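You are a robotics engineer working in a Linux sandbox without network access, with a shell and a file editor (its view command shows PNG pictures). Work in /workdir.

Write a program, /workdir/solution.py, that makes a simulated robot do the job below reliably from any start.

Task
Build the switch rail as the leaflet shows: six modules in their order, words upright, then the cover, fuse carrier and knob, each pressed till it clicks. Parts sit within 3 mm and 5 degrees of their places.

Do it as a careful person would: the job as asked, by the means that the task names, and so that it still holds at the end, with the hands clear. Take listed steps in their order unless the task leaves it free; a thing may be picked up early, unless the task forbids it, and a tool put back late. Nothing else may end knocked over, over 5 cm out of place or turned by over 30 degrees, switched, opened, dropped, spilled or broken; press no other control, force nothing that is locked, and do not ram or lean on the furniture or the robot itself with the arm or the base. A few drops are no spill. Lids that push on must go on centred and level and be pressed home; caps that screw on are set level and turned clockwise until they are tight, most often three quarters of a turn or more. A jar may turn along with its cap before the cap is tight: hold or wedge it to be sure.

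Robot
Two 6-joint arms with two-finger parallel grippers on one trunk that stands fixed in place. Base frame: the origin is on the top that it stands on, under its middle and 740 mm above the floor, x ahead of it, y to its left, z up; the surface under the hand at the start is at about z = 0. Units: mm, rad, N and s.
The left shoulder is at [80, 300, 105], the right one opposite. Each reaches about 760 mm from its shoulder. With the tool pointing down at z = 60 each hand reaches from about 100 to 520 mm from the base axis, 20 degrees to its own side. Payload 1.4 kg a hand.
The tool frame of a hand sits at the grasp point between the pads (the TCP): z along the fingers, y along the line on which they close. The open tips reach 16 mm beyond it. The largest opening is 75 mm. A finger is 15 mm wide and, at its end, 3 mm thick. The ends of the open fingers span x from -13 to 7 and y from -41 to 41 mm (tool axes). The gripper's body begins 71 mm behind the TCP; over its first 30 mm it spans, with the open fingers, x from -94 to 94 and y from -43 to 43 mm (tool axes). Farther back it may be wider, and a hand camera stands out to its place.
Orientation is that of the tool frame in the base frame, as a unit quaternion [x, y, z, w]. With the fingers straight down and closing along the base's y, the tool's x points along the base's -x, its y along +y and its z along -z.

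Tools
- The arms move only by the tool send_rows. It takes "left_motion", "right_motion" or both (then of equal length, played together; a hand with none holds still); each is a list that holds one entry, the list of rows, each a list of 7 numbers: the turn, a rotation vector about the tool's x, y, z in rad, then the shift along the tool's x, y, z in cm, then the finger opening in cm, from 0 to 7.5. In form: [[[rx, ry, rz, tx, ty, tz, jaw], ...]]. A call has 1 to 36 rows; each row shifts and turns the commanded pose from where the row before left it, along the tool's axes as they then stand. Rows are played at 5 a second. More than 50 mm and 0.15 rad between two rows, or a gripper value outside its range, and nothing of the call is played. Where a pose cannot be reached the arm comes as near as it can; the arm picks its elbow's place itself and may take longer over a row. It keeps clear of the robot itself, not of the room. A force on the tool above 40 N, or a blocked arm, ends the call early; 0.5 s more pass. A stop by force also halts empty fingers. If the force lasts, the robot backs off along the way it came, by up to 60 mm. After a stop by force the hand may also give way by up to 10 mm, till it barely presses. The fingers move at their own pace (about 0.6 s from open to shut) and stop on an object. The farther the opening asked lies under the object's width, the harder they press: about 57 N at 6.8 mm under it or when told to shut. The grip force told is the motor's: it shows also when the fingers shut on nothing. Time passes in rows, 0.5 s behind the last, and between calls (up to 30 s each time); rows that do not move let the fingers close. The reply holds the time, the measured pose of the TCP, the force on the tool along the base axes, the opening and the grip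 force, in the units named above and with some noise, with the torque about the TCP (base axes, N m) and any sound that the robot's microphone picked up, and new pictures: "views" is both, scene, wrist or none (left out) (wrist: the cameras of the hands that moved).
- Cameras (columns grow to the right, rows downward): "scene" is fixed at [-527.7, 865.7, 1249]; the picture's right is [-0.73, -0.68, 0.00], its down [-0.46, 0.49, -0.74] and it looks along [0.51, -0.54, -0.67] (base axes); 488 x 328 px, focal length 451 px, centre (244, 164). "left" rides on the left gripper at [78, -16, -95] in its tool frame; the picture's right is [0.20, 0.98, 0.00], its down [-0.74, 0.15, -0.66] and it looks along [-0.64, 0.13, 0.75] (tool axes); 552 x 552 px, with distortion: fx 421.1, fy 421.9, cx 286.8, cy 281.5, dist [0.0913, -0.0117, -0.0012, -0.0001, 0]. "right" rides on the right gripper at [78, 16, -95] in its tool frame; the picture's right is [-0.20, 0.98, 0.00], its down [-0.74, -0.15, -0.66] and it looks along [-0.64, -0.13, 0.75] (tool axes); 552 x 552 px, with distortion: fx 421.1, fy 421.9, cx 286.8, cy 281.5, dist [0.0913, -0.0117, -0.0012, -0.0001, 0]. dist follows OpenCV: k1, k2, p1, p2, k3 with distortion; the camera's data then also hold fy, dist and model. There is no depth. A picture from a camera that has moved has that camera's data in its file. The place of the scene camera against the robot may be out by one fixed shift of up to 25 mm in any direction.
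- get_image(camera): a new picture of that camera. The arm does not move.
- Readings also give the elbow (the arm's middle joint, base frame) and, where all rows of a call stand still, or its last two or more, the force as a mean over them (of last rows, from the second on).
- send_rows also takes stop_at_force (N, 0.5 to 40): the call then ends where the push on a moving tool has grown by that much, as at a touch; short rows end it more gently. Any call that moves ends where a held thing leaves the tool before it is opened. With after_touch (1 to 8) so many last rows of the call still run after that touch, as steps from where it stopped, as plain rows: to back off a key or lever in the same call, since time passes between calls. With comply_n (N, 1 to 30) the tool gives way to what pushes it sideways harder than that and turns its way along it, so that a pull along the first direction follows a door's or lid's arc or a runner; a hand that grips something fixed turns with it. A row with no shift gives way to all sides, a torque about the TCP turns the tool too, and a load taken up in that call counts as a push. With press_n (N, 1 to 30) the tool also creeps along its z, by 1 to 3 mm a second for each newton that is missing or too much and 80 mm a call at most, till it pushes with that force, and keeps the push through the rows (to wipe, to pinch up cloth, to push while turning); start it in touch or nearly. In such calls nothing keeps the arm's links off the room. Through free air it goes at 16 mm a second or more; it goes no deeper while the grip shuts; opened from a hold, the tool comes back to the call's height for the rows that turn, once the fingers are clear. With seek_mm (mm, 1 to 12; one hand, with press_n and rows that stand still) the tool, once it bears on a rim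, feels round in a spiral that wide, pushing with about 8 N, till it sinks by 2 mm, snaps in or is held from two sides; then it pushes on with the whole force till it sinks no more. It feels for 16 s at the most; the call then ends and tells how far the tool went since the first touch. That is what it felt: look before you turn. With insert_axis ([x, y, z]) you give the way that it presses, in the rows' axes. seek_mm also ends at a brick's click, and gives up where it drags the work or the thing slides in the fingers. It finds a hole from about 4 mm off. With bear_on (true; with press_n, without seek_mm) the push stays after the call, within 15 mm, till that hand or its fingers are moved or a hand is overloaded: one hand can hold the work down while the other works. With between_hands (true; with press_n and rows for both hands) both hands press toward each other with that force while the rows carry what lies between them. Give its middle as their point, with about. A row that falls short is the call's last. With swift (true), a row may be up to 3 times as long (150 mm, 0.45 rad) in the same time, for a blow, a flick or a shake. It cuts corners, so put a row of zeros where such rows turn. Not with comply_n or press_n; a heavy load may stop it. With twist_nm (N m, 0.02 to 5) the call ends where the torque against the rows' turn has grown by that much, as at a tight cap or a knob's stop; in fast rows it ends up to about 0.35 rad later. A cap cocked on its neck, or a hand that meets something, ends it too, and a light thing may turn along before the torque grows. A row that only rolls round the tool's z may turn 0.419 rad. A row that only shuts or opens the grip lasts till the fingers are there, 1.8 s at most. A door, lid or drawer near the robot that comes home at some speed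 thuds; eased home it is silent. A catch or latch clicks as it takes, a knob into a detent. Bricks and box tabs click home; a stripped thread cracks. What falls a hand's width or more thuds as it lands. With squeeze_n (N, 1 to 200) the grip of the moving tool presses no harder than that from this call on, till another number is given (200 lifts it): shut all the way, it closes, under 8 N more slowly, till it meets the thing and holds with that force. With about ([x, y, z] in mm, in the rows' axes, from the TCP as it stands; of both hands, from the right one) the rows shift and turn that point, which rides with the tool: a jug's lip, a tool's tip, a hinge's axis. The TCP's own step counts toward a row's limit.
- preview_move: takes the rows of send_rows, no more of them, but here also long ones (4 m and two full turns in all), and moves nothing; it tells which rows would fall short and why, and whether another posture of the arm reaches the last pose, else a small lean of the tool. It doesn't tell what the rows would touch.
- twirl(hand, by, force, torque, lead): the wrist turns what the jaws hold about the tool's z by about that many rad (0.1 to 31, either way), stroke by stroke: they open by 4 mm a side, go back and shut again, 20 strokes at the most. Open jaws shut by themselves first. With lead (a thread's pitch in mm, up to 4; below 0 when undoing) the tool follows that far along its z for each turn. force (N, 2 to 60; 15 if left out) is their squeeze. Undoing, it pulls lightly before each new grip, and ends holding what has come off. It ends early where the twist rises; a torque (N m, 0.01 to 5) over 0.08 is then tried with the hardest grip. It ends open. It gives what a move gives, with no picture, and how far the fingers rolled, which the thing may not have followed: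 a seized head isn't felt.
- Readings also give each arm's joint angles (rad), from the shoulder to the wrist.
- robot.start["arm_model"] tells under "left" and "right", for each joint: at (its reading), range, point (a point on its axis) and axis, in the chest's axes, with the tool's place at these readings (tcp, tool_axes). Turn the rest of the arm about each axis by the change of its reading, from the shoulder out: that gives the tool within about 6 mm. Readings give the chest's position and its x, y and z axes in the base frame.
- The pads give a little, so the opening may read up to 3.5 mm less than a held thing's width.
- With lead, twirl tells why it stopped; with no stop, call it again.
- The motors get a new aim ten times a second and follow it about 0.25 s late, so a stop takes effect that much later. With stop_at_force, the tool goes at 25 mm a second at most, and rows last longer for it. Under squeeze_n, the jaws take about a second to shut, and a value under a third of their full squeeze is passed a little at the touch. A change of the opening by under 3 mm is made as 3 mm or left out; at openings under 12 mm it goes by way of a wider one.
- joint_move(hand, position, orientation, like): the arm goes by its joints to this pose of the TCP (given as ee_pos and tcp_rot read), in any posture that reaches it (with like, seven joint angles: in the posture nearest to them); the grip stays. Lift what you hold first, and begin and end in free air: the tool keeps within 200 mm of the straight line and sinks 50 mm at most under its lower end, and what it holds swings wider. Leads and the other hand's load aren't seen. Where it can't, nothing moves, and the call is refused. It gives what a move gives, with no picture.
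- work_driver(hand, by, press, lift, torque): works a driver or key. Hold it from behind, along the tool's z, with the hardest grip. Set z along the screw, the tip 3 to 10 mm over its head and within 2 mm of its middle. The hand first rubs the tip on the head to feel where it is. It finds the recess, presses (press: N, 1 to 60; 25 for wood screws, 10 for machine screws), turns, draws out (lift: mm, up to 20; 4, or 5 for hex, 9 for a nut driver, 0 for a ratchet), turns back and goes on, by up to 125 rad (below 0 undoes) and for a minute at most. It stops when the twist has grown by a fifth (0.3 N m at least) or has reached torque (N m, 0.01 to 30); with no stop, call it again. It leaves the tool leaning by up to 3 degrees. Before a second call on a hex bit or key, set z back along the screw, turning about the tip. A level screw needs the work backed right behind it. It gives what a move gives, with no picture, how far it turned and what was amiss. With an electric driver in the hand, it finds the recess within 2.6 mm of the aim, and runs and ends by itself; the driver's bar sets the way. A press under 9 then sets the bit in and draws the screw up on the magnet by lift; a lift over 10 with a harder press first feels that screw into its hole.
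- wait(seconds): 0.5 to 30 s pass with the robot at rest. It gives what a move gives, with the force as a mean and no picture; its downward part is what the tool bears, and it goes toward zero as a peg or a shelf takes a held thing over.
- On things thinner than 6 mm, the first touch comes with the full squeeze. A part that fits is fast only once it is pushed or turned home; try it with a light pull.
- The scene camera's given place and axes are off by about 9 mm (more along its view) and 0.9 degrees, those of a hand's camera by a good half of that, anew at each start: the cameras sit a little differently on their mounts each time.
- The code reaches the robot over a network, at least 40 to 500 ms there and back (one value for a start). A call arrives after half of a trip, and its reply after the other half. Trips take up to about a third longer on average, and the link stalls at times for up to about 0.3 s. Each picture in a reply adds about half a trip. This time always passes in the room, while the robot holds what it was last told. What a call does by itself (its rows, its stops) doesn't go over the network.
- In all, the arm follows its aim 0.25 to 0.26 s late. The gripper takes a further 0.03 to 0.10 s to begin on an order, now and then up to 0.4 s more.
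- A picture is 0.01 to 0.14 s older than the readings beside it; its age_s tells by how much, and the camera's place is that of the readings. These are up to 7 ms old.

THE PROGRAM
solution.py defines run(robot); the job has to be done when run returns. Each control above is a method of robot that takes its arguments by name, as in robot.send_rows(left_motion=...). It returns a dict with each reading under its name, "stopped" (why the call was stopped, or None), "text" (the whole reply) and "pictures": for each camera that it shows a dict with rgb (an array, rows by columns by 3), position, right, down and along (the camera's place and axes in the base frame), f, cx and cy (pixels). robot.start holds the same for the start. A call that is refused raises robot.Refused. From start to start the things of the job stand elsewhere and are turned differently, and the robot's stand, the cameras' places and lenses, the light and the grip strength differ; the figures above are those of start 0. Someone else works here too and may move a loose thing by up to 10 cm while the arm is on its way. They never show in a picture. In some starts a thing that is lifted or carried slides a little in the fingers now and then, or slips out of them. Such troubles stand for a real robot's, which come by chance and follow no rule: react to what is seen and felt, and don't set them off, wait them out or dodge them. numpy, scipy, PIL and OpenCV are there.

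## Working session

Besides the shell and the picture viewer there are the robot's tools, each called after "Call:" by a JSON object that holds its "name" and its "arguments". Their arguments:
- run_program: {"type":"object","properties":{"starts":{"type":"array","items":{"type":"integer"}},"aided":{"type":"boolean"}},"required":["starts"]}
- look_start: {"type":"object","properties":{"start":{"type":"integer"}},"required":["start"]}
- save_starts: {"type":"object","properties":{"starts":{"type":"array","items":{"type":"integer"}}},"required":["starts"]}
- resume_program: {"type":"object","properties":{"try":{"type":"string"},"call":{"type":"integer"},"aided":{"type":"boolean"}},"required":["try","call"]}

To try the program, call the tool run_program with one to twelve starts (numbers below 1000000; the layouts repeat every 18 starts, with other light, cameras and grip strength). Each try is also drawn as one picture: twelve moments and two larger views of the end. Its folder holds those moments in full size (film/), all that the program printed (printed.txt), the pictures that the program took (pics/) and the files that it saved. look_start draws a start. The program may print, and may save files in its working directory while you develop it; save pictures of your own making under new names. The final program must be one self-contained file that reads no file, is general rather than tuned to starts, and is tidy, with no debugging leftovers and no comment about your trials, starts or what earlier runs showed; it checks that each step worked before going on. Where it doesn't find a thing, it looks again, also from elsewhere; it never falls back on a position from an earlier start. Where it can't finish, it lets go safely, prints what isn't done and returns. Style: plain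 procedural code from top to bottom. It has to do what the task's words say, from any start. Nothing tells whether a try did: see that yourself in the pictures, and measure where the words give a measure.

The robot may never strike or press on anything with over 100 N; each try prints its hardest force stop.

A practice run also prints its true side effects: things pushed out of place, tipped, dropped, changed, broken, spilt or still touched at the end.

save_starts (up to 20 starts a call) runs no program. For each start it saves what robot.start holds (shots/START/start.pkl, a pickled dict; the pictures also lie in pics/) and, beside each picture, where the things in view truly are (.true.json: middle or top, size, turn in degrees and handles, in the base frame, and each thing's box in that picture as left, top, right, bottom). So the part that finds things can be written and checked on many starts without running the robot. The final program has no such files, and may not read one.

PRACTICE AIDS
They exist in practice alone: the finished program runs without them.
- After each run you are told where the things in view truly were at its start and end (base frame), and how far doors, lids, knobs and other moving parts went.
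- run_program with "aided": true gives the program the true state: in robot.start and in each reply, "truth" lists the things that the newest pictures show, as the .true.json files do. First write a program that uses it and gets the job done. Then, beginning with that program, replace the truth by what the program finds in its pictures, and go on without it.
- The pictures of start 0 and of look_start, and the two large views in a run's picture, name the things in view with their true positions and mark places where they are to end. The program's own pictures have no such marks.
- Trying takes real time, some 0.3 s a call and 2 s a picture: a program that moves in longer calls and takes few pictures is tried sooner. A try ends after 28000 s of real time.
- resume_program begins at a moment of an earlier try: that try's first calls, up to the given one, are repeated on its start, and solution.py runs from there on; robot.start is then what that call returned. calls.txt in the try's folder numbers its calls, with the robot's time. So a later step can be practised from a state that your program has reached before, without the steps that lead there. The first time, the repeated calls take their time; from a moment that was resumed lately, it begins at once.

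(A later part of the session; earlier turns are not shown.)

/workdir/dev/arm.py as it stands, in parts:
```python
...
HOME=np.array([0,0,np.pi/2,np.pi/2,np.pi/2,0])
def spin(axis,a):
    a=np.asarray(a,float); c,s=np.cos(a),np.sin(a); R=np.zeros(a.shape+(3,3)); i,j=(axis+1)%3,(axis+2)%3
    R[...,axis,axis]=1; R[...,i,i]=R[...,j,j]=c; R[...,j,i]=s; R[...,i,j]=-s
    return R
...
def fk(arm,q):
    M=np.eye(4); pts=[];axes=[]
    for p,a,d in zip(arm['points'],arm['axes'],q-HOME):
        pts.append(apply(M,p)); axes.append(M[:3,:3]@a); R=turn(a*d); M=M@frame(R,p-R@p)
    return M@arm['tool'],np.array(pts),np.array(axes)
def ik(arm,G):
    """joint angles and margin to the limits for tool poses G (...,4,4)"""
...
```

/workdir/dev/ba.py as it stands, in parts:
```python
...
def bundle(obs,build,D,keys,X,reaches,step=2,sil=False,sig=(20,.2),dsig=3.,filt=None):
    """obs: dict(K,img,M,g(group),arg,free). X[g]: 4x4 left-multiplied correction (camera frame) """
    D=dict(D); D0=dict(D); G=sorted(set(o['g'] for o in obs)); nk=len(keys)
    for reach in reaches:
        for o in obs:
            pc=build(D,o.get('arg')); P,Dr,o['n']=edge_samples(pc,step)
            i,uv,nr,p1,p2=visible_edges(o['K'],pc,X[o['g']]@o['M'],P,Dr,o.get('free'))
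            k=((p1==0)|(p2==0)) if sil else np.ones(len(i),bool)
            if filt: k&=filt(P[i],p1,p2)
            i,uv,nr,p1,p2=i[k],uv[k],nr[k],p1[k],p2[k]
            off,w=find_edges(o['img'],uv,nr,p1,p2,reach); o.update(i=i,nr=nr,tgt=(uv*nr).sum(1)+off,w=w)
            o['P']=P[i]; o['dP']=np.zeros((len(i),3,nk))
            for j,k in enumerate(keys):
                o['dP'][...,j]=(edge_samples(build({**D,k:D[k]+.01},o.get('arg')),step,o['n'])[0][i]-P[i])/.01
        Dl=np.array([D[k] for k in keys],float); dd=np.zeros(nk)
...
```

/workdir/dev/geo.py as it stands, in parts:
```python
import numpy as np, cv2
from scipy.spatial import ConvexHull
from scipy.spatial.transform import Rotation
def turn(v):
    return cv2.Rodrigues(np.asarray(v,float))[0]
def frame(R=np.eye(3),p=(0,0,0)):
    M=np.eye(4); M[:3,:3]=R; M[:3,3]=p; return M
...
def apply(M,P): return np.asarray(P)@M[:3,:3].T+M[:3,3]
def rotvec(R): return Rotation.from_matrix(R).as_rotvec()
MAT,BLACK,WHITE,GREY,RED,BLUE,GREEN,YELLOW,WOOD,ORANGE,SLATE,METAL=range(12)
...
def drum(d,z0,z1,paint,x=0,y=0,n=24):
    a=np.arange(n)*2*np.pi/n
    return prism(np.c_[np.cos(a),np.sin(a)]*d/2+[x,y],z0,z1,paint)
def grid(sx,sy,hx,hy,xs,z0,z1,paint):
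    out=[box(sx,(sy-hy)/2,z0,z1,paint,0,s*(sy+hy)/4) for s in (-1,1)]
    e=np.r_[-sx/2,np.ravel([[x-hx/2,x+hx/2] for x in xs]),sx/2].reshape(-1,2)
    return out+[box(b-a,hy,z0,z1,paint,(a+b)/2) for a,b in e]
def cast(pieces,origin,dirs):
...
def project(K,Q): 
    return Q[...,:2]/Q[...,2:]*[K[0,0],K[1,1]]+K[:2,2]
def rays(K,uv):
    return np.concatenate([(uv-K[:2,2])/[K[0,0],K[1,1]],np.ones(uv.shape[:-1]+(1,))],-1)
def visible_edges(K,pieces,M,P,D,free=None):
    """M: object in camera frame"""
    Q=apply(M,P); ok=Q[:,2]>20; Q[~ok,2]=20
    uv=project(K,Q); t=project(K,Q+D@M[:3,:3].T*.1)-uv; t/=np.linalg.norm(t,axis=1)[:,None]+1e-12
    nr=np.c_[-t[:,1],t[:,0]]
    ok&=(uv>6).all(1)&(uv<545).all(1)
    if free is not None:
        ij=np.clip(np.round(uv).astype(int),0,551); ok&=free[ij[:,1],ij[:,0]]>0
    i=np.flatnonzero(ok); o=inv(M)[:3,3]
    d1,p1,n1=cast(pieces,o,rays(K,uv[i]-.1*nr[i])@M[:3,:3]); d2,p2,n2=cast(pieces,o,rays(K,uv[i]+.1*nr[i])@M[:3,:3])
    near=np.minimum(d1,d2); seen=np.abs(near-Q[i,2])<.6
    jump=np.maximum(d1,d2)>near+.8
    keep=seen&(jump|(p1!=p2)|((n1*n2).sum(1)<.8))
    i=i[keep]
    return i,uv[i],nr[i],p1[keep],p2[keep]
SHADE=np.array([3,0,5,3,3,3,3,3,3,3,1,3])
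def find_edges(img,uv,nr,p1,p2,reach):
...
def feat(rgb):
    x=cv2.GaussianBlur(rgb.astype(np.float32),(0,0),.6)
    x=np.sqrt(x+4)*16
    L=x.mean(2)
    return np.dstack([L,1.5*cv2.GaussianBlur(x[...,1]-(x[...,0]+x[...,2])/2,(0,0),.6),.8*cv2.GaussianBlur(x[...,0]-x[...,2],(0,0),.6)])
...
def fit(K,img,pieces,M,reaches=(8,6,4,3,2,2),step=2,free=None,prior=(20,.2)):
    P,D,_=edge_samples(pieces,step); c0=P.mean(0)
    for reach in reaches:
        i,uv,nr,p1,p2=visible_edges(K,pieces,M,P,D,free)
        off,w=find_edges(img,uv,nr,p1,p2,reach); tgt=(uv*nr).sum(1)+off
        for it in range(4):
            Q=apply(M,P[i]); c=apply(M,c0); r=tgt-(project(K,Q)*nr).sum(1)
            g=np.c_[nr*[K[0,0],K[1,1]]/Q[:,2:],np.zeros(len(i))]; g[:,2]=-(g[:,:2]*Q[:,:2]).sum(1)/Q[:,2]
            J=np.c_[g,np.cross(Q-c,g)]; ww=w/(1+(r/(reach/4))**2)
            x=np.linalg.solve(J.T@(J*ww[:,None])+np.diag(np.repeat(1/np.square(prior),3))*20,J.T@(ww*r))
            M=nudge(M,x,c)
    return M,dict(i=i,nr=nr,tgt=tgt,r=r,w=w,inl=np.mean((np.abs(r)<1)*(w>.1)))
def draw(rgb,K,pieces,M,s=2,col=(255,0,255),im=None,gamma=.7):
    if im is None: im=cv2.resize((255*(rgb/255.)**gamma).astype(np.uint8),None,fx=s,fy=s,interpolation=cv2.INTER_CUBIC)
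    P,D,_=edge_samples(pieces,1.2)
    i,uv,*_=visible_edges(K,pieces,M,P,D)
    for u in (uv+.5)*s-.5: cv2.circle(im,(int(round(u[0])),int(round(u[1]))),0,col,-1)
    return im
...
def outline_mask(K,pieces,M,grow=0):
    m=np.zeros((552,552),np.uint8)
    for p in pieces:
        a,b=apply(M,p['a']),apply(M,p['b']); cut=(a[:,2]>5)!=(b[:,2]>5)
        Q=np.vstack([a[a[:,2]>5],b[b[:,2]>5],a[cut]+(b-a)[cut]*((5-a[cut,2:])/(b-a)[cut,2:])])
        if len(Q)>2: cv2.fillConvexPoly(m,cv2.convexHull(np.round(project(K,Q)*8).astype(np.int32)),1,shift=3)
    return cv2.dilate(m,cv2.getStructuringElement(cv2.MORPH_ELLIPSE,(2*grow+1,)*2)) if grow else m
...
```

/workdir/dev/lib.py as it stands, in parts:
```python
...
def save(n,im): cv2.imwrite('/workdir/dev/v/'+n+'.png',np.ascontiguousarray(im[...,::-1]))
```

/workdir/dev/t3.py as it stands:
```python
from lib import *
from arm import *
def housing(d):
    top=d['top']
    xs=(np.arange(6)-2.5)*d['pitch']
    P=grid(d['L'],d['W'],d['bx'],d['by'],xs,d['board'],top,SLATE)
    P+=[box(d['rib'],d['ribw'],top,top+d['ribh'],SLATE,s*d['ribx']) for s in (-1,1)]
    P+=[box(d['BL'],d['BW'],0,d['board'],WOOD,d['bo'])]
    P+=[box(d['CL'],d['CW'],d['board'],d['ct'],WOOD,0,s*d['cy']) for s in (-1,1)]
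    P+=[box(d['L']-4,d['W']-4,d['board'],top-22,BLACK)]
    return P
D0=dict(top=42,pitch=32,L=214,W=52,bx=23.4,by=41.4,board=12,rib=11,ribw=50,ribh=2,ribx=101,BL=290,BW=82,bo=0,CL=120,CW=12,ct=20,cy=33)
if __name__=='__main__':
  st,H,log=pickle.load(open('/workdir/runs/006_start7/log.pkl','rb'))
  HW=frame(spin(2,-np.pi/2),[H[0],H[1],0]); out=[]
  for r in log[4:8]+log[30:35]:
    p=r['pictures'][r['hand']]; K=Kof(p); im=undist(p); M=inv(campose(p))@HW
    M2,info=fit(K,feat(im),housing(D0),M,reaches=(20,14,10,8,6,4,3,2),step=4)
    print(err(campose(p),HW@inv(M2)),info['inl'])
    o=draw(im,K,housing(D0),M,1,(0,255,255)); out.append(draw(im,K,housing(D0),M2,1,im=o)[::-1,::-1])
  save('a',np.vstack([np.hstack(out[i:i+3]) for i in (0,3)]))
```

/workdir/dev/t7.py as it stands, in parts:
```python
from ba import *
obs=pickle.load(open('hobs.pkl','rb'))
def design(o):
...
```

```bash
cd /workdir/dev; cat > t8.py <<'E'
from ba import *
obs=[o for o in pickle.load(open('hobs.pkl','rb')) if o['inl']>.74]
S=[2,7,11]; A=[(s,h) for s in S for h in ('left','right')]
for o in obs:
    o['q']=ik(o['arm'],o['C']@inv(o['mount']))[0]; o['a']=A.index((o['s'],o['h']))
    Tt,pts,ax=fk(o['arm'],o['q'])
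    com=[(pts[1]+pts[2])/2,(pts[2]+pts[3])/2,pts[3],pts[4],apply(Tt,[-40,0,-95])]; ms=[1.4,1.,.45,.4,.8]
    tau=np.zeros(6)
    for j in range(1,6):
        for c,m in list(zip(com,ms))[j-1:]: tau[j]+=ax[j]@np.cross(c-pts[j],[0,0,-9.81*m])/1000
    o['tau']=tau
    o['dcmd']=ik(o['arm'],o['cmd'])[0]-o['q']
for a,b in zip(obs,obs[1:]): b['dir']=np.sign(b['q']-a['q'])*(b['g']==a['g']+1)
obs[0]['dir']=np.zeros(6)
def res1(o,g,h,p,mode):
    dq=p[:6]+p[12:18]*o['tau']*('g' in mode)+p[18:24]*np.tanh(o['tau']/.05)*('b' in mode)+p[24:30]*o['dir']*('d' in mode)+p[30:36]*(o['q']-HOME)*('s' in mode)
    C=fk(o['arm'],o['q']+np.radians(dq))[0]@frame(turn(np.radians(p[6:9])),p[9:12])@o['mount']
    HW=o['HW']@frame(spin(2,np.radians(h[2])),[h[0],h[1],g[1]])
    M=o['M'].copy(); M[:3,3]+=apply(M,[0,0,42])*g[0]/100
    E=inv(M@frame(p=[0,0,42]))@inv(C)@HW@frame(p=[0,0,42])
    return np.r_[E[:3,3],np.degrees(rotvec(E[:3,:3]))]
NP=36
for mode in ('','g','gb','gbd','gbs'):
    x=np.zeros(11+6*NP); sg=np.r_[5,5,[2,2,.02]*3,np.tile(np.r_[[4]*6,[.4]*3,[.7]*3,[.5,.1,.1,1,1,.5],[.5]*6,[.5]*6,[1]*6],6)]
    for it in range(5):
        Hs=np.diag(1/sg**2); b=-x/sg**2; R=[]
        for o in obs:
            idx=np.r_[0,1,2+3*S.index(o['s'])+np.arange(3),11+NP*o['a']+np.arange(NP)]
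            f=lambda v: res1(o,v[:2],v[2:5],v[5:],mode)
            r=f(x[idx]); R.append(r)
            if it in (0,2): o['J']=np.array([(f(x[idx]+1e-3*e)-r)/1e-3 for e in np.eye(len(idx))]).T
            s=np.array([.5,.5,.5,.2,.2,.2]); w=1/s**2/(1+(np.mean((r/s)**2)/4 if it else 0))
            Hs[np.ix_(idx,idx)]+=o['J'].T@(o['J']*w[:,None]); b[idx]-=o['J'].T@(w*r)
        x+=np.linalg.solve(Hs,b)
    R=np.array(R)
    print('mode',mode,'scale%',x[0],'dz',x[1],'H',x[2:11]); print(' mad',np.median(np.abs(R),0)*1.48,'std',R.std(0))
    P=x[11:].reshape(6,-1)
    print(P[:,:12] if mode=='' else P[:,{'g':12,'b':18,'d':24,'s':30}[mode[-1]]:][:,:6])
E
time python3 t8.py
```

```text
mode  scale% -2.995751096128936 dz -0.3379336732619728 H [ 0.6   2.08  0.   -0.46  0.47  0.02  1.55 -4.22 -0.02]
 mad [0.87 0.83 0.76 0.23 0.23 0.17] std [3.08 0.9  0.95 0.23 0.31 0.18]
[[-0.65  0.61 -0.18  0.37 -0.44  0.62 -0.03  0.13  0.2   0.85 -0.81 -0.79]
 [ 0.47 -0.17  0.62 -0.79  1.71  0.91 -0.23  0.16 -0.01  0.21  0.1  -1.34]
 [-0.48  1.11 -0.37  1.12  0.32 -4.24  0.14  0.16  0.19  0.59 -0.6  -0.76]
 [ 0.18 -0.08  0.26 -0.28  0.   -1.2  -0.2   0.16 -0.04  0.15  0.11 -0.84]
 [ 0.58 -0.07  0.65  0.07  0.35 -2.42  0.1   0.17  0.33  0.21 -1.22 -1.78]
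 [-1.15  1.91 -0.85  3.53  0.71 -4.94  0.11  0.22 -0.17  0.76  0.47 -0.55]]
mode g scale% -2.9218835051146734 dz -0.2651677229836937 H [ 0.35  2.34  0.   -0.11  1.44  0.01  0.16 -3.06 -0.01]
 mad [0.67 0.61 0.68 0.2  0.24 0.15] std [3.26 0.73 0.77 0.19 0.3  0.17]
[[ 0.    0.04  0.01  0.6   0.19  0.01]
 [ 0.   -0.    0.05  0.33  0.25  0.03]
 [ 0.   -0.03 -0.01  0.68 -1.68 -0.01]
 [ 0.    0.01  0.02  0.41  0.26  0.05]
 [ 0.    0.04  0.1   0.76  0.86 -0.01]
 [ 0.   -0.1   0.1   0.99  0.23  0.02]]
mode gb scale% -2.9026557493605383 dz -0.6265416990590573 H [ 0.47  2.26  0.    0.04  1.5   0.01  0.24 -3.48 -0.01]
 mad [0.64 0.58 0.72 0.21 0.26 0.15] std [3.26 0.71 0.77 0.19 0.3  0.17]
[[ 0.    0.   -0.01  0.17  0.03  0.05]
 [ 0.   -0.    0.   -0.01  0.1   0.19]
 [ 0.    0.03 -0.01  0.11 -0.17 -0.09]
 [ 0.   -0.   -0.   -0.01  0.07  0.27]
 [ 0.   -0.01 -0.    0.12  0.13 -0.13]
 [ 0.    0.05 -0.03  0.02 -0.04  0.3 ]]
mode gbd scale% -2.9764770132844514 dz 0.15588395168690444 H [ 1.09  2.41  0.   -0.22  1.72  0.    0.62 -3.3  -0.01]
 mad [0.45 0.53 0.6  0.18 0.23 0.13] std [3.3  0.52 0.73 0.2  0.3  0.15]
[[-0.11 -0.02 -0.03 -0.09  0.05  0.  ]
 [-0.07 -0.04 -0.01 -0.01  0.01 -0.01]
 [-0.18 -0.05  0.05  0.19 -0.22 -0.11]
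 [-0.12 -0.07 -0.02  0.   -0.    0.03]
 [-0.06 -0.01  0.04  0.03  0.05 -0.05]
 [-0.25 -0.12 -0.04  0.13 -0.15  0.02]]
mode gbs scale% -3.0351917901772953 dz 0.009531948632096502 H [ 0.58  2.61  0.    0.4   1.8   0.   -1.07 -3.79 -0.01]
 mad [0.64 0.57 0.73 0.2  0.24 0.15] std [3.25 0.66 0.77 0.18 0.29 0.18]
[[-0.26 -0.13 -0.11 -0.22 -0.23 -0.02]
 [-0.13 -0.28  0.06 -0.12  0.08  0.  ]
 [-0.69  0.01  0.27  0.14  0.28 -0.06]
 [-0.12 -0.09  0.06  0.04  0.13 -0.  ]
 [ 0.23 -0.37 -0.31  0.2   0.05  0.  ]
 [-0.81 -1.04 -0.09 -0.09 -0.7   0.04]]
real	0m17.296s
user	0m17.192s
sys	0m0.185s
```

```bash
cd /workdir/dev
cat > t9.py <<'E'
from ba import *
from t3 import housing
D={'top': 42.24, 'pitch': 32.0, 'L': 218.37, 'W': 53.51, 'bx': 23.19, 'by': 41.8, 'board': 11.07, 'rib': 11.08, 'ribw': 49.28, 'ribh': 2.05, 'ribx': 102.81, 'BL': 296.74, 'BW': 82.63, 'bo': -2.5, 'CL': 123.47, 'CW': 12.95, 'ct': 21.35, 'cy': 33.78}
D={k:v*31/32 for k,v in D.items()}
for k in ('top','board','ct'): D[k]+=42-42.24*31/32
D['bo']=0;D['BL']=285
obs=[o for o in pickle.load(open('hobs.pkl','rb')) if o['inl']>.78]
for o in obs:
    o['img']=feat(o['rgb']); o['M'][:3,3]-=apply(o['M'],[0,0,42])/32
X={o['g']:np.eye(4) for o in obs}
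D,X=bundle(obs,lambda d,a:housing(d),D,[k for k in D if k not in('pitch',)],X,(10,8,6,4,3,2,2),step=4)
print({k:round(float(v),2) for k,v in D.items()})
for o in obs: o['M']=X[o['g']]@o['M']
pickle.dump([{k:v for k,v in o.items() if k not in('img','dP','P')} for o in obs],open('hobs2.pkl','wb'))
E
python3 t9.py | tail -2
cat > t10.py <<'E'
from ba import *
import json
def module(d,kind):
    P=[box(d['bw'],d['bl'],0,d['bh'],BLACK)]
    c=GREY if kind=='dimmer' else WHITE
    P+=[box(28,46,d['bh'],d['ft'],c)]
    if kind=='fuse':
        P+=grid(d['zw'],d['zl'],d['pw'],d['pl'],[0],d['ft'],d['zt'],c)
    else: P+=[box(d['zw'],d['zl'],d['ft'],d['zt'],c)]
    if kind=='dimmer': P+=[drum(d['sd'],d['zt'],d['st'],METAL,n=12)]
    elif kind!='fuse': P+=[box(d['rw'],d['rl'],d['zt'],d['rt'],RED)]
    return P
def build(d,kind):
    if kind=='carrier': return [box(d['cw'],d['cl'],0,d['ch'],BLACK),box(16,27,d['ch'],d['ct'],BLACK)]
    if kind=='cover': return grid(218,d['vw'],d['wx'],d['wy'],(np.arange(6)-2.5)*31,0,d['vt'],METAL)
    if kind=='knob': return [drum(d['kd'],0,d['kh'],METAL),drum(d['kd2'],d['kh'],d['kt'],METAL)]
    return module(d,kind)
D=dict(bw=22,bl=40,bh=22,ft=24,zw=22,zl=34,zt=33,pw=11,pl=22,sd=6,st=46,rw=19,rl=28,rt=39,cw=10,cl=21,ch=10,ct=19,vw=58,wx=24,wy=36,vt=8,kd=28,kh=16.5,kd2=25,kt=18)
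KIND={'white fuse module':'fuse','red oven module':'red','blue fridge module':'blue','green washer module':'green','yellow hood module':'yellow','grey dimmer module':'dimmer','switch rail cover':'cover','black fuse carrier':'carrier','dimmer knob':'knob'}
def truepose(t,sgn=-1):
    R=spin(2,np.radians(t['yaw']))@spin(1,sgn*np.radians(t['tilt']))
    return frame(R,np.array(t['centre'])-R@[0,0,t['size'][2]/2])
if __name__=='__main__':
  obs=[]
  for o in pickle.load(open('hobs2.pkl','rb')):
    st=pickle.load(open(f"/workdir/runs/006_start{o['s']}/log.pkl",'rb'))[0] if not obs or obs[-1]['s']!=o['s'] else st
    W=o['M']@inv(o['HW']); img=feat(o['rgb'])
    free=o['free']*(1-outline_mask(o['K'],[box(212,52,0,44,0)],o['M'],2))
    for t in st['truth']:
        k=KIND.get(t['name'])
        if not k: continue
        M=W@truepose(t); m=outline_mask(o['K'],build(D,k),M) if M[2,3]>50 else np.zeros(1)
        uv=project(o['K'],M[:3,3])
        if m.sum()<1500 or (m*free).sum()<.93*m.sum() or uv.min()<50 or uv.max()>500: continue
        M2,info=fit(o['K'],img,build(D,k),M,free=free,step=1.5,prior=(2,.02))
        obs.append(dict(K=o['K'],img=img,rgb=o['rgb'],M=M2,M0=M,arg=k,g=len(obs),free=free,s=o['s'],inl=info['inl'],area=m.sum()))
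  print([(o['arg'],round(o['inl'],2)) for o in obs])
  X={o['g']:np.eye(4) for o in obs}
  D,X=bundle([o for o in obs if o['inl']>.4],build,D,list(D),X,(5,4,4,3,3,2,2),step=1.5,sig=(2,.02))
  print({k:round(float(v),2) for k,v in D.items()})
  out=[]
  for k in ['fuse','red','blue','yellow','dimmer','carrier','knob','cover']:
    for o in sorted([o for o in obs if o['arg']==k],key=lambda o:-o['area'])[:3]:
        M=X[o['g']]@o['M']; im=draw(o['rgb'],o['K'],build(D,k),M,2); u=(project(o['K'],apply(M,[0,0,15]))*2).astype(int)
        out.append(cv2.getRectSubPix(im,(270,270),(int(u[0]),int(u[1])))[::-1,::-1])
  while len(out)%6: out.append(out[0]*0)
  save('a',np.vstack([np.hstack(out[i:i+6]) for i in range(0,len(out),6)]))
E
python3 t10.py | tail -2
```

```text
2 med 0.221 inl 0.87
{'top': 40.99, 'pitch': 31.0, 'L': 211.64, 'W': 51.85, 'bx': 22.51, 'by': 40.54, 'board': 10.74, 'rib': 10.78, 'ribw': 47.77, 'ribh': 1.94, 'ribx': 99.66, 'BL': 282.92, 'BW': 80.07, 'bo': 0.12, 'CL': 119.66, 'CW': 12.57, 'ct': 20.75, 'cy': 32.73}
2 med 0.376 inl 0.763
{'bw': 22.45, 'bl': 40.15, 'bh': 21.38, 'ft': 21.38, 'zw': 22.84, 'zl': 32.05, 'zt': 32.59, 'pw': 10.15, 'pl': 24.72, 'sd': 3.63, 'st': 45.43, 'rw': 18.87, 'rl': 25.81, 'rt': 38.4, 'cw': 10.06, 'cl': 22.95, 'ch': 7.0, 'ct': 17.16, 'vw': 58.42, 'wx': 25.86, 'wy': 34.22, 'vt': 7.63, 'kd': 26.05, 'kh': 18.52, 'kd2': 25.0, 'kt': 18.0}/workdir/dev/t10.py:43: RuntimeWarning: overflow encountered in scalar negative
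  for o in sorted([o for o in obs if o['arg']==k],key=lambda o:-o['area'])[:3]:
```

View /workdir/dev/v/a.png

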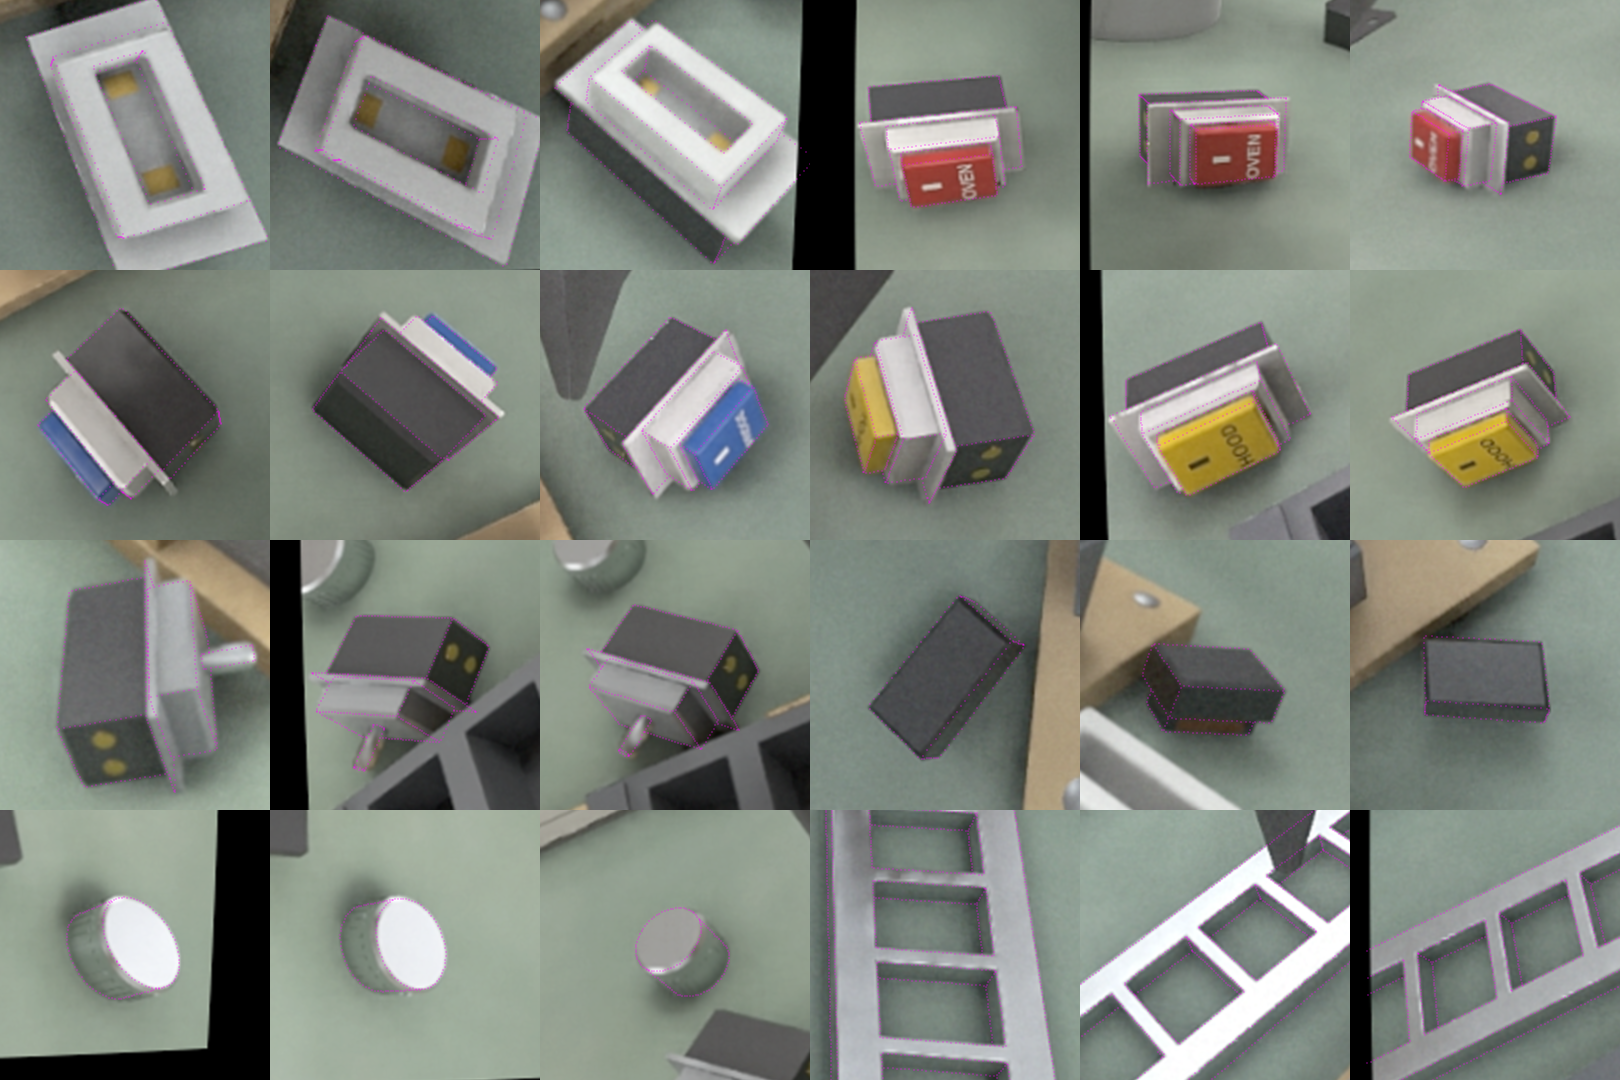

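```bash
cd /workdir/dev; python3 - <<'E'
s=open('geo.py').read()
s=s.replace("""    i=i[keep]
    return i,uv[i],nr[i],p1[keep],p2[keep]""","""    strong=keep&(p1!=p2)
    if strong.any() and crowd: keep&=strong|(cKDTree(uv[i[strong]]).query(uv[i])[0]>crowd)
    i=i[keep]
    return i,uv[i],nr[i],p1[keep],p2[keep]""").replace("def visible_edges(K,pieces,M,P,D,free=None):","def visible_edges(K,pieces,M,P,D,free=None,crowd=0):").replace("import ConvexHull","import cKDTree").replace("visible_edges(K,pieces,M,P,D,free)\n        off","visible_edges(K,pieces,M,P,D,free,reach+4)\n        off")
s=s.replace("SHADE=np.array([3,0,5,3,","SHADE=np.array([3,0,6,3,")
open('geo.py','w').write(s)
s=open('ba.py').read()
s=s.replace("o.get('free'))","o.get('free'),reach+4)")
open('ba.py','w').write(s)
s=open('t10.py').read()
s=s.replace("zl=34","zl=32").replace("pw=11,pl=22","pw=10,pl=24").replace("rl=28","rl=26").replace("wx=24,wy=36","wx=26,wy=34").replace("ft=24","ft=23.5").replace("cl=21,ch=10","cl=23,ch=9").replace("-o['area']","-int(o['area'])")
s=s.replace("drum(d['kd2'],d['kh'],d['kt'],METAL)]","drum(d['kd2'],d['kh'],d['kt'],WHITE)]").replace("D,list(D),X,(5,4,4,3,3,2,2),step=1.5,sig=(2,.02)","D,[k for k in D if k not in ('ct','kt','st','rt')],X,(4,3,3,2,2,2),step=1.,sig=(2,.02)")
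open('t10.py','w').write(s)
E
python3 t10.py | tail -2
```

```text
2 med 0.274 inl 0.852
{'bw': 22.22, 'bl': 40.09, 'bh': 21.62, 'ft': 23.69, 'zw': 22.98, 'zl': 31.52, 'zt': 32.66, 'pw': 10.22, 'pl': 24.68, 'sd': 6.1, 'st': 46.0, 'rw': 18.66, 'rl': 25.31, 'rt': 39.0, 'cw': 8.53, 'cl': 24.53, 'ch': 8.74, 'ct': 19.0, 'vw': 57.91, 'wx': 25.91, 'wy': 33.75, 'vt': 7.77, 'kd': 27.79, 'kh': 15.87, 'kd2': 25.07, 'kt': 18.0}
```

View /workdir/dev/v/a.png

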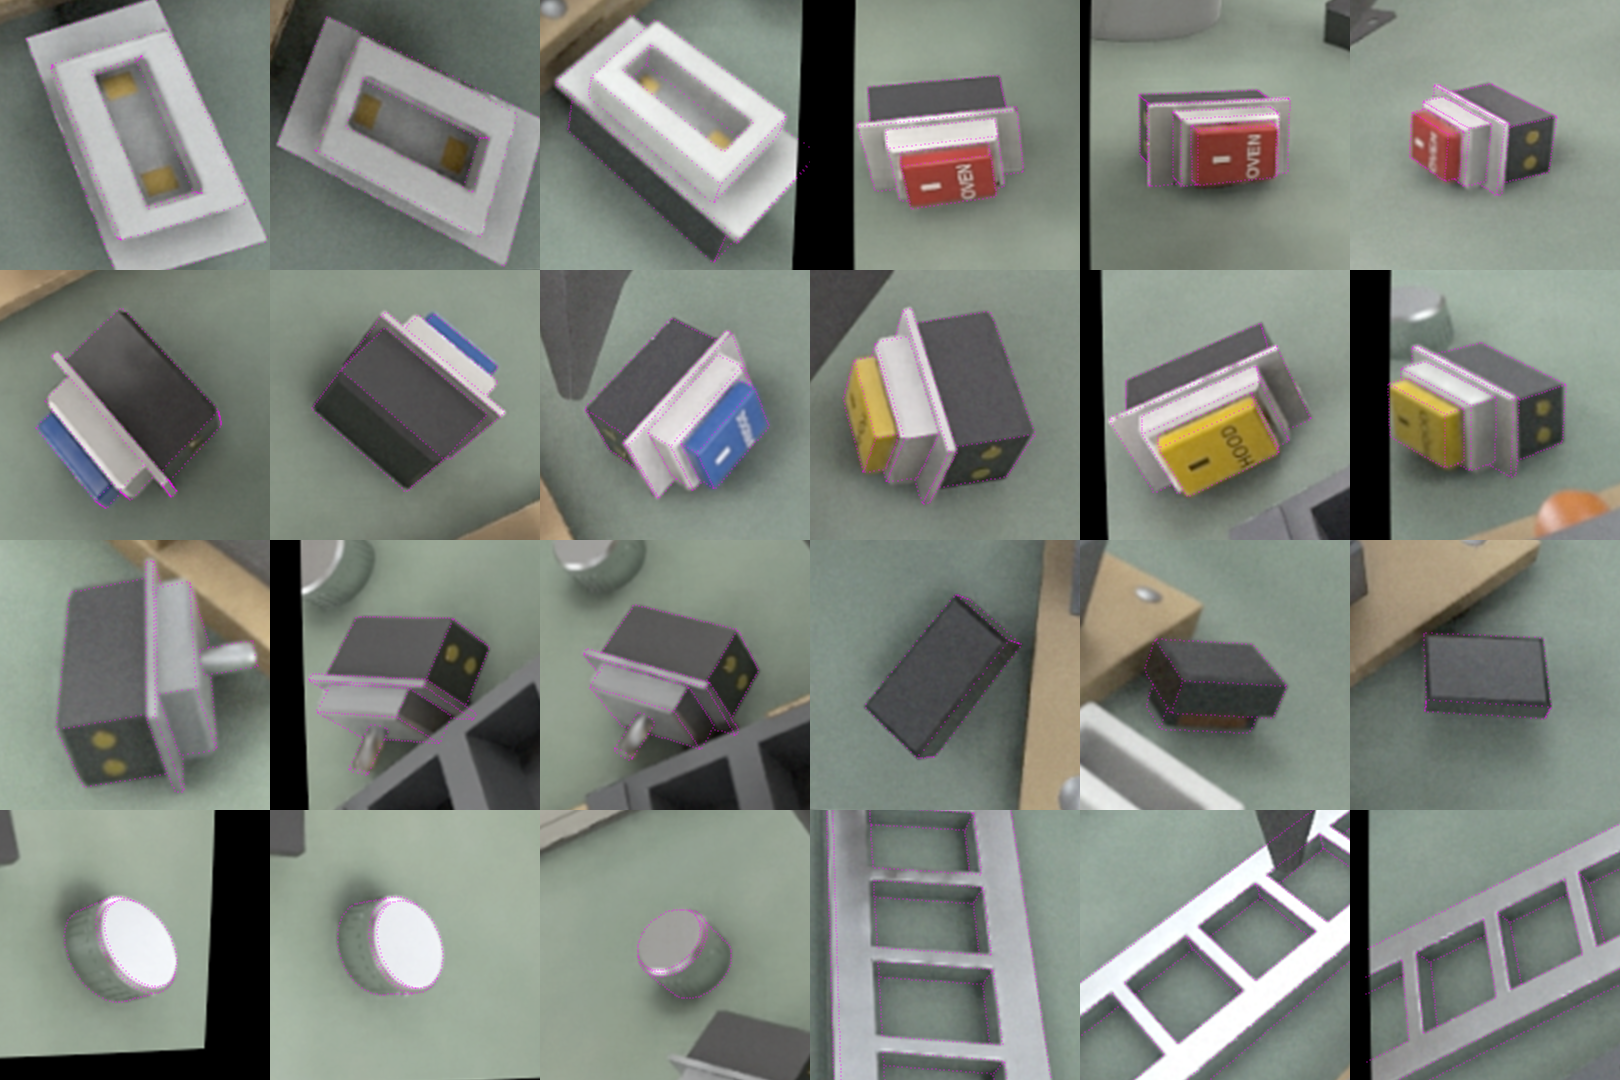

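```bash
cd /workdir/dev
cat > t11.py <<'E'
from ba import *
from t10 import *
from t3 import housing
DH={'top': 40.99, 'pitch': 31.0, 'L': 211.64, 'W': 51.85, 'bx': 22.51, 'by': 40.54, 'board': 10.74, 'rib': 10.78, 'ribw': 47.77, 'ribh': 1.94, 'ribx': 99.66, 'BL': 282.92, 'BW': 80.07, 'bo': 0.12, 'CL': 119.66, 'CW': 12.57, 'ct': 20.75, 'cy': 32.73}
names='MAT,BLACK,WHITE,GREY,RED,BLUE,GREEN,YELLOW,WOOD,ORANGE,SLATE,METAL,METALSIDE,SLATETOP,NEARMAT'.split(',')
data={i:[] for i in range(15)}; last=None; mats={}
for o in pickle.load(open('hobs2.pkl','rb')):
    if o['s']!=last: st=pickle.load(open(f"/workdir/runs/006_start{o['s']}/log.pkl",'rb'))[0]; last=o['s']
    W=o['M']@inv(o['HW']); K=o['K']
    ys,xs=np.mgrid[0:552:2,0:552:2]; R=rays(K,np.c_[xs.ravel(),ys.ravel()]*1.)
    dep=np.full(len(R),np.inf); lab=np.zeros(len(R),int)
    items=[(housing(DH),o['M'],'h')]+[(build(D,KIND[t['name']]),W@truepose(t),KIND[t['name']]) for t in st['truth'] if t['name'] in KIND]
    for pc,M,k in items:
        m=np.flatnonzero(outline_mask(K,pc,M,1)[::2,::2].ravel())
        if not len(m): continue
        d,p,n=cast(pc,inv(M)[:3,3],R[m]@M[:3,:3]); p[p==RED]=dict(red=RED,blue=BLUE,green=GREEN,yellow=YELLOW).get(k,RED)
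        if k=='knob': p[p==WHITE]=METAL
        p[(p==METAL)&(n[:,2]<.5)]=12; p[(p==SLATE)&(n[:,2]>.5)]=13
        if k=='h': p[p==BLACK]=SLATE
        c=d<dep[m]; dep[m[c]]=d[c]; lab[m[c]]=p[c]
    C=inv(W); dd=R@C[:3,:3].T; P=C[:3,3]+dd*(-C[2,3]/dd[:,2:]); ok=(dd[:,2]<0)&(P[:,0]>100)&(P[:,0]<450)&(abs(P[:,1])<300)
    lab=lab.reshape(276,276).astype(np.uint8); ok=ok.reshape(276,276)&(o['free'][::2,::2]>0)
    pure=cv2.erode(lab,np.ones((3,3)))==cv2.dilate(lab,np.ones((3,3)))
    near=(lab==0)&(cv2.dilate(lab,np.ones((9,9)))>0); lab[near]=14
    f=np.log(cv2.GaussianBlur(o['rgb'].astype(np.float32),(0,0),1)+8)[::2,::2]
    F=np.dstack([f.mean(2),f[...,1]-(f[...,0]+f[...,2])/2,f[...,0]-f[...,2]])
    m=np.median(F[ok&(lab==0)],0); mats.setdefault((o['s'],o['h']),[]).append(m)
    for i in data: 
        x=F[ok&pure&(lab==i)]-m; data[i].append(x[::max(1,len(x)//300)])
for k,v in mats.items(): print(k,np.mean(v,0).round(3),np.std(v,0).round(3))
np.set_printoptions(precision=3)
for i in data:
    x=np.vstack(data[i])
    if len(x): print('%-10s'%names[i],len(x),*[np.percentile(x[:,j],[3,16,50,84,97]) for j in range(3)])
for s in range(18):
    st=pickle.load(open(f'/workdir/shots/{s}/start.pkl','rb')); out=[]
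    for h in ('left','right'):
        f=np.log(cv2.GaussianBlur(st['pictures'][h]['rgb'].astype(np.float32),(0,0),1)+8)
        F=np.dstack([f.mean(2),f[...,1]-(f[...,0]+f[...,2])/2,f[...,0]-f[...,2]]); m=(F[...,1]>.06)&(F[...,2]<.25)
        out.append(np.median(F[m],0))
    print(s,*out)
E
python3 t11.py
```

```text
(2, 'left') [4.84 0.1  0.01] [0.06 0.   0.  ]
(2, 'right') [4.87 0.12 0.04] [0.07 0.   0.  ]
(7, 'left') [ 5.06  0.12 -0.  ] [0.03 0.   0.  ]
(7, 'right') [4.91 0.12 0.03] [0.09 0.   0.  ]
(11, 'left') [ 4.81  0.12 -0.03] [0.03 0.   0.  ]
(11, 'right') [ 4.77  0.12 -0.05] [0.1 0.  0. ]
MAT        26075 [-0.419 -0.168 -0.     0.085  0.151] [-0.017 -0.009 -0.     0.007  0.013] [-0.019 -0.01   0.     0.012  0.035]
BLACK      28371 [-1.641 -1.375 -0.839 -0.526 -0.249] [-0.136 -0.127 -0.102 -0.024  0.039] [-0.037 -0.023 -0.004  0.04   0.352]
WHITE      23966 [-0.597 -0.234  0.263  0.525  0.621] [-0.116 -0.112 -0.106 -0.094 -0.073] [-0.006  0.017  0.033  0.053  0.103]
GREY       4486 [-1.252 -0.807 -0.04   0.105  0.206] [-0.122 -0.119 -0.114 -0.099 -0.079] [-0.047 -0.039 -0.026  0.023  0.138]
RED        3205 [-1.067 -0.886 -0.605 -0.288 -0.049] [-0.643 -0.575 -0.515 -0.329 -0.209] [0.325 0.612 1.063 1.207 1.3  ]
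BLUE       2117 [-0.92  -0.799 -0.367 -0.14   0.072] [-0.219 -0.207 -0.17  -0.139 -0.119] [-1.058 -1.006 -0.857 -0.566 -0.198]
GREEN      527 [-0.682 -0.643 -0.415 -0.141  0.101] [0.063 0.232 0.496 0.605 0.623] [-0.29  -0.271 -0.202 -0.063 -0.002]
YELLOW     4608 [-0.811 -0.634 -0.455 -0.021  0.083] [0.172 0.266 0.393 0.504 0.569] [0.907 1.129 1.423 1.672 1.808]
WOOD       27322 [-0.774 -0.529 -0.204  0.031  0.172] [-0.107 -0.061 -0.045 -0.032 -0.016] [0.16  0.456 0.501 0.544 0.628]
SLATE      26893 [-2.119 -1.712 -1.27  -0.686 -0.443] [-0.157 -0.134 -0.119 -0.104 -0.086] [-0.118 -0.086 -0.047  0.026  0.173]
METAL      14947 [-0.165  0.152  0.451  0.687  0.783] [-0.126 -0.12  -0.114 -0.109 -0.101] [-0.052 -0.021 -0.002  0.026  0.073]
METALSIDE  11863 [-0.756 -0.577 -0.421 -0.246  0.048] [-0.095 -0.048 -0.016  0.004  0.018] [-0.051 -0.036 -0.02  -0.     0.026]
SLATETOP   28429 [-0.561 -0.36  -0.22  -0.07   0.072] [-0.132 -0.126 -0.121 -0.115 -0.11 ] [-0.064 -0.054 -0.042 -0.029 -0.018]
NEARMAT    27576 [-0.863 -0.544 -0.196  0.016  0.137] [-0.047 -0.016 -0.004  0.006  0.014] [-0.025 -0.012  0.004  0.043  0.488]
0 [4.641 0.121 0.071] [4.852 0.114 0.109]
1 [4.815 0.116 0.072] [4.944 0.121 0.099]
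2 [4.718 0.101 0.008] [4.841 0.115 0.031]
3 [5.001 0.108 0.153] [4.979 0.108 0.04 ]
4 [4.833 0.13  0.144] [4.781 0.127 0.136]
5 [5.001 0.107 0.044] [5.044 0.106 0.091]
6 [ 5.136  0.122 -0.031] [5.077 0.114 0.022]
7 [4.98  0.125 0.008] [4.84  0.126 0.019]
8 [ 4.936  0.116 -0.055] [ 4.944  0.12  -0.11 ]
9 [4.898 0.126 0.064] [4.786 0.122 0.077]
10 [4.828 0.127 0.066] [4.874 0.109 0.153]
11 [ 4.807  0.124 -0.024] [ 4.714  0.119 -0.047]
12 [ 4.917  0.125 -0.002] [4.885 0.129 0.029]
13 [4.658 0.141 0.027] [4.994 0.111 0.069]
14 [4.95  0.101 0.129] [4.802 0.108 0.175]
15 [5.015 0.107 0.029] [ 5.064  0.11  -0.001]
16 [4.751 0.118 0.111] [4.965 0.127 0.133]
17 [4.785 0.127 0.045] [4.894 0.14  0.025]
```

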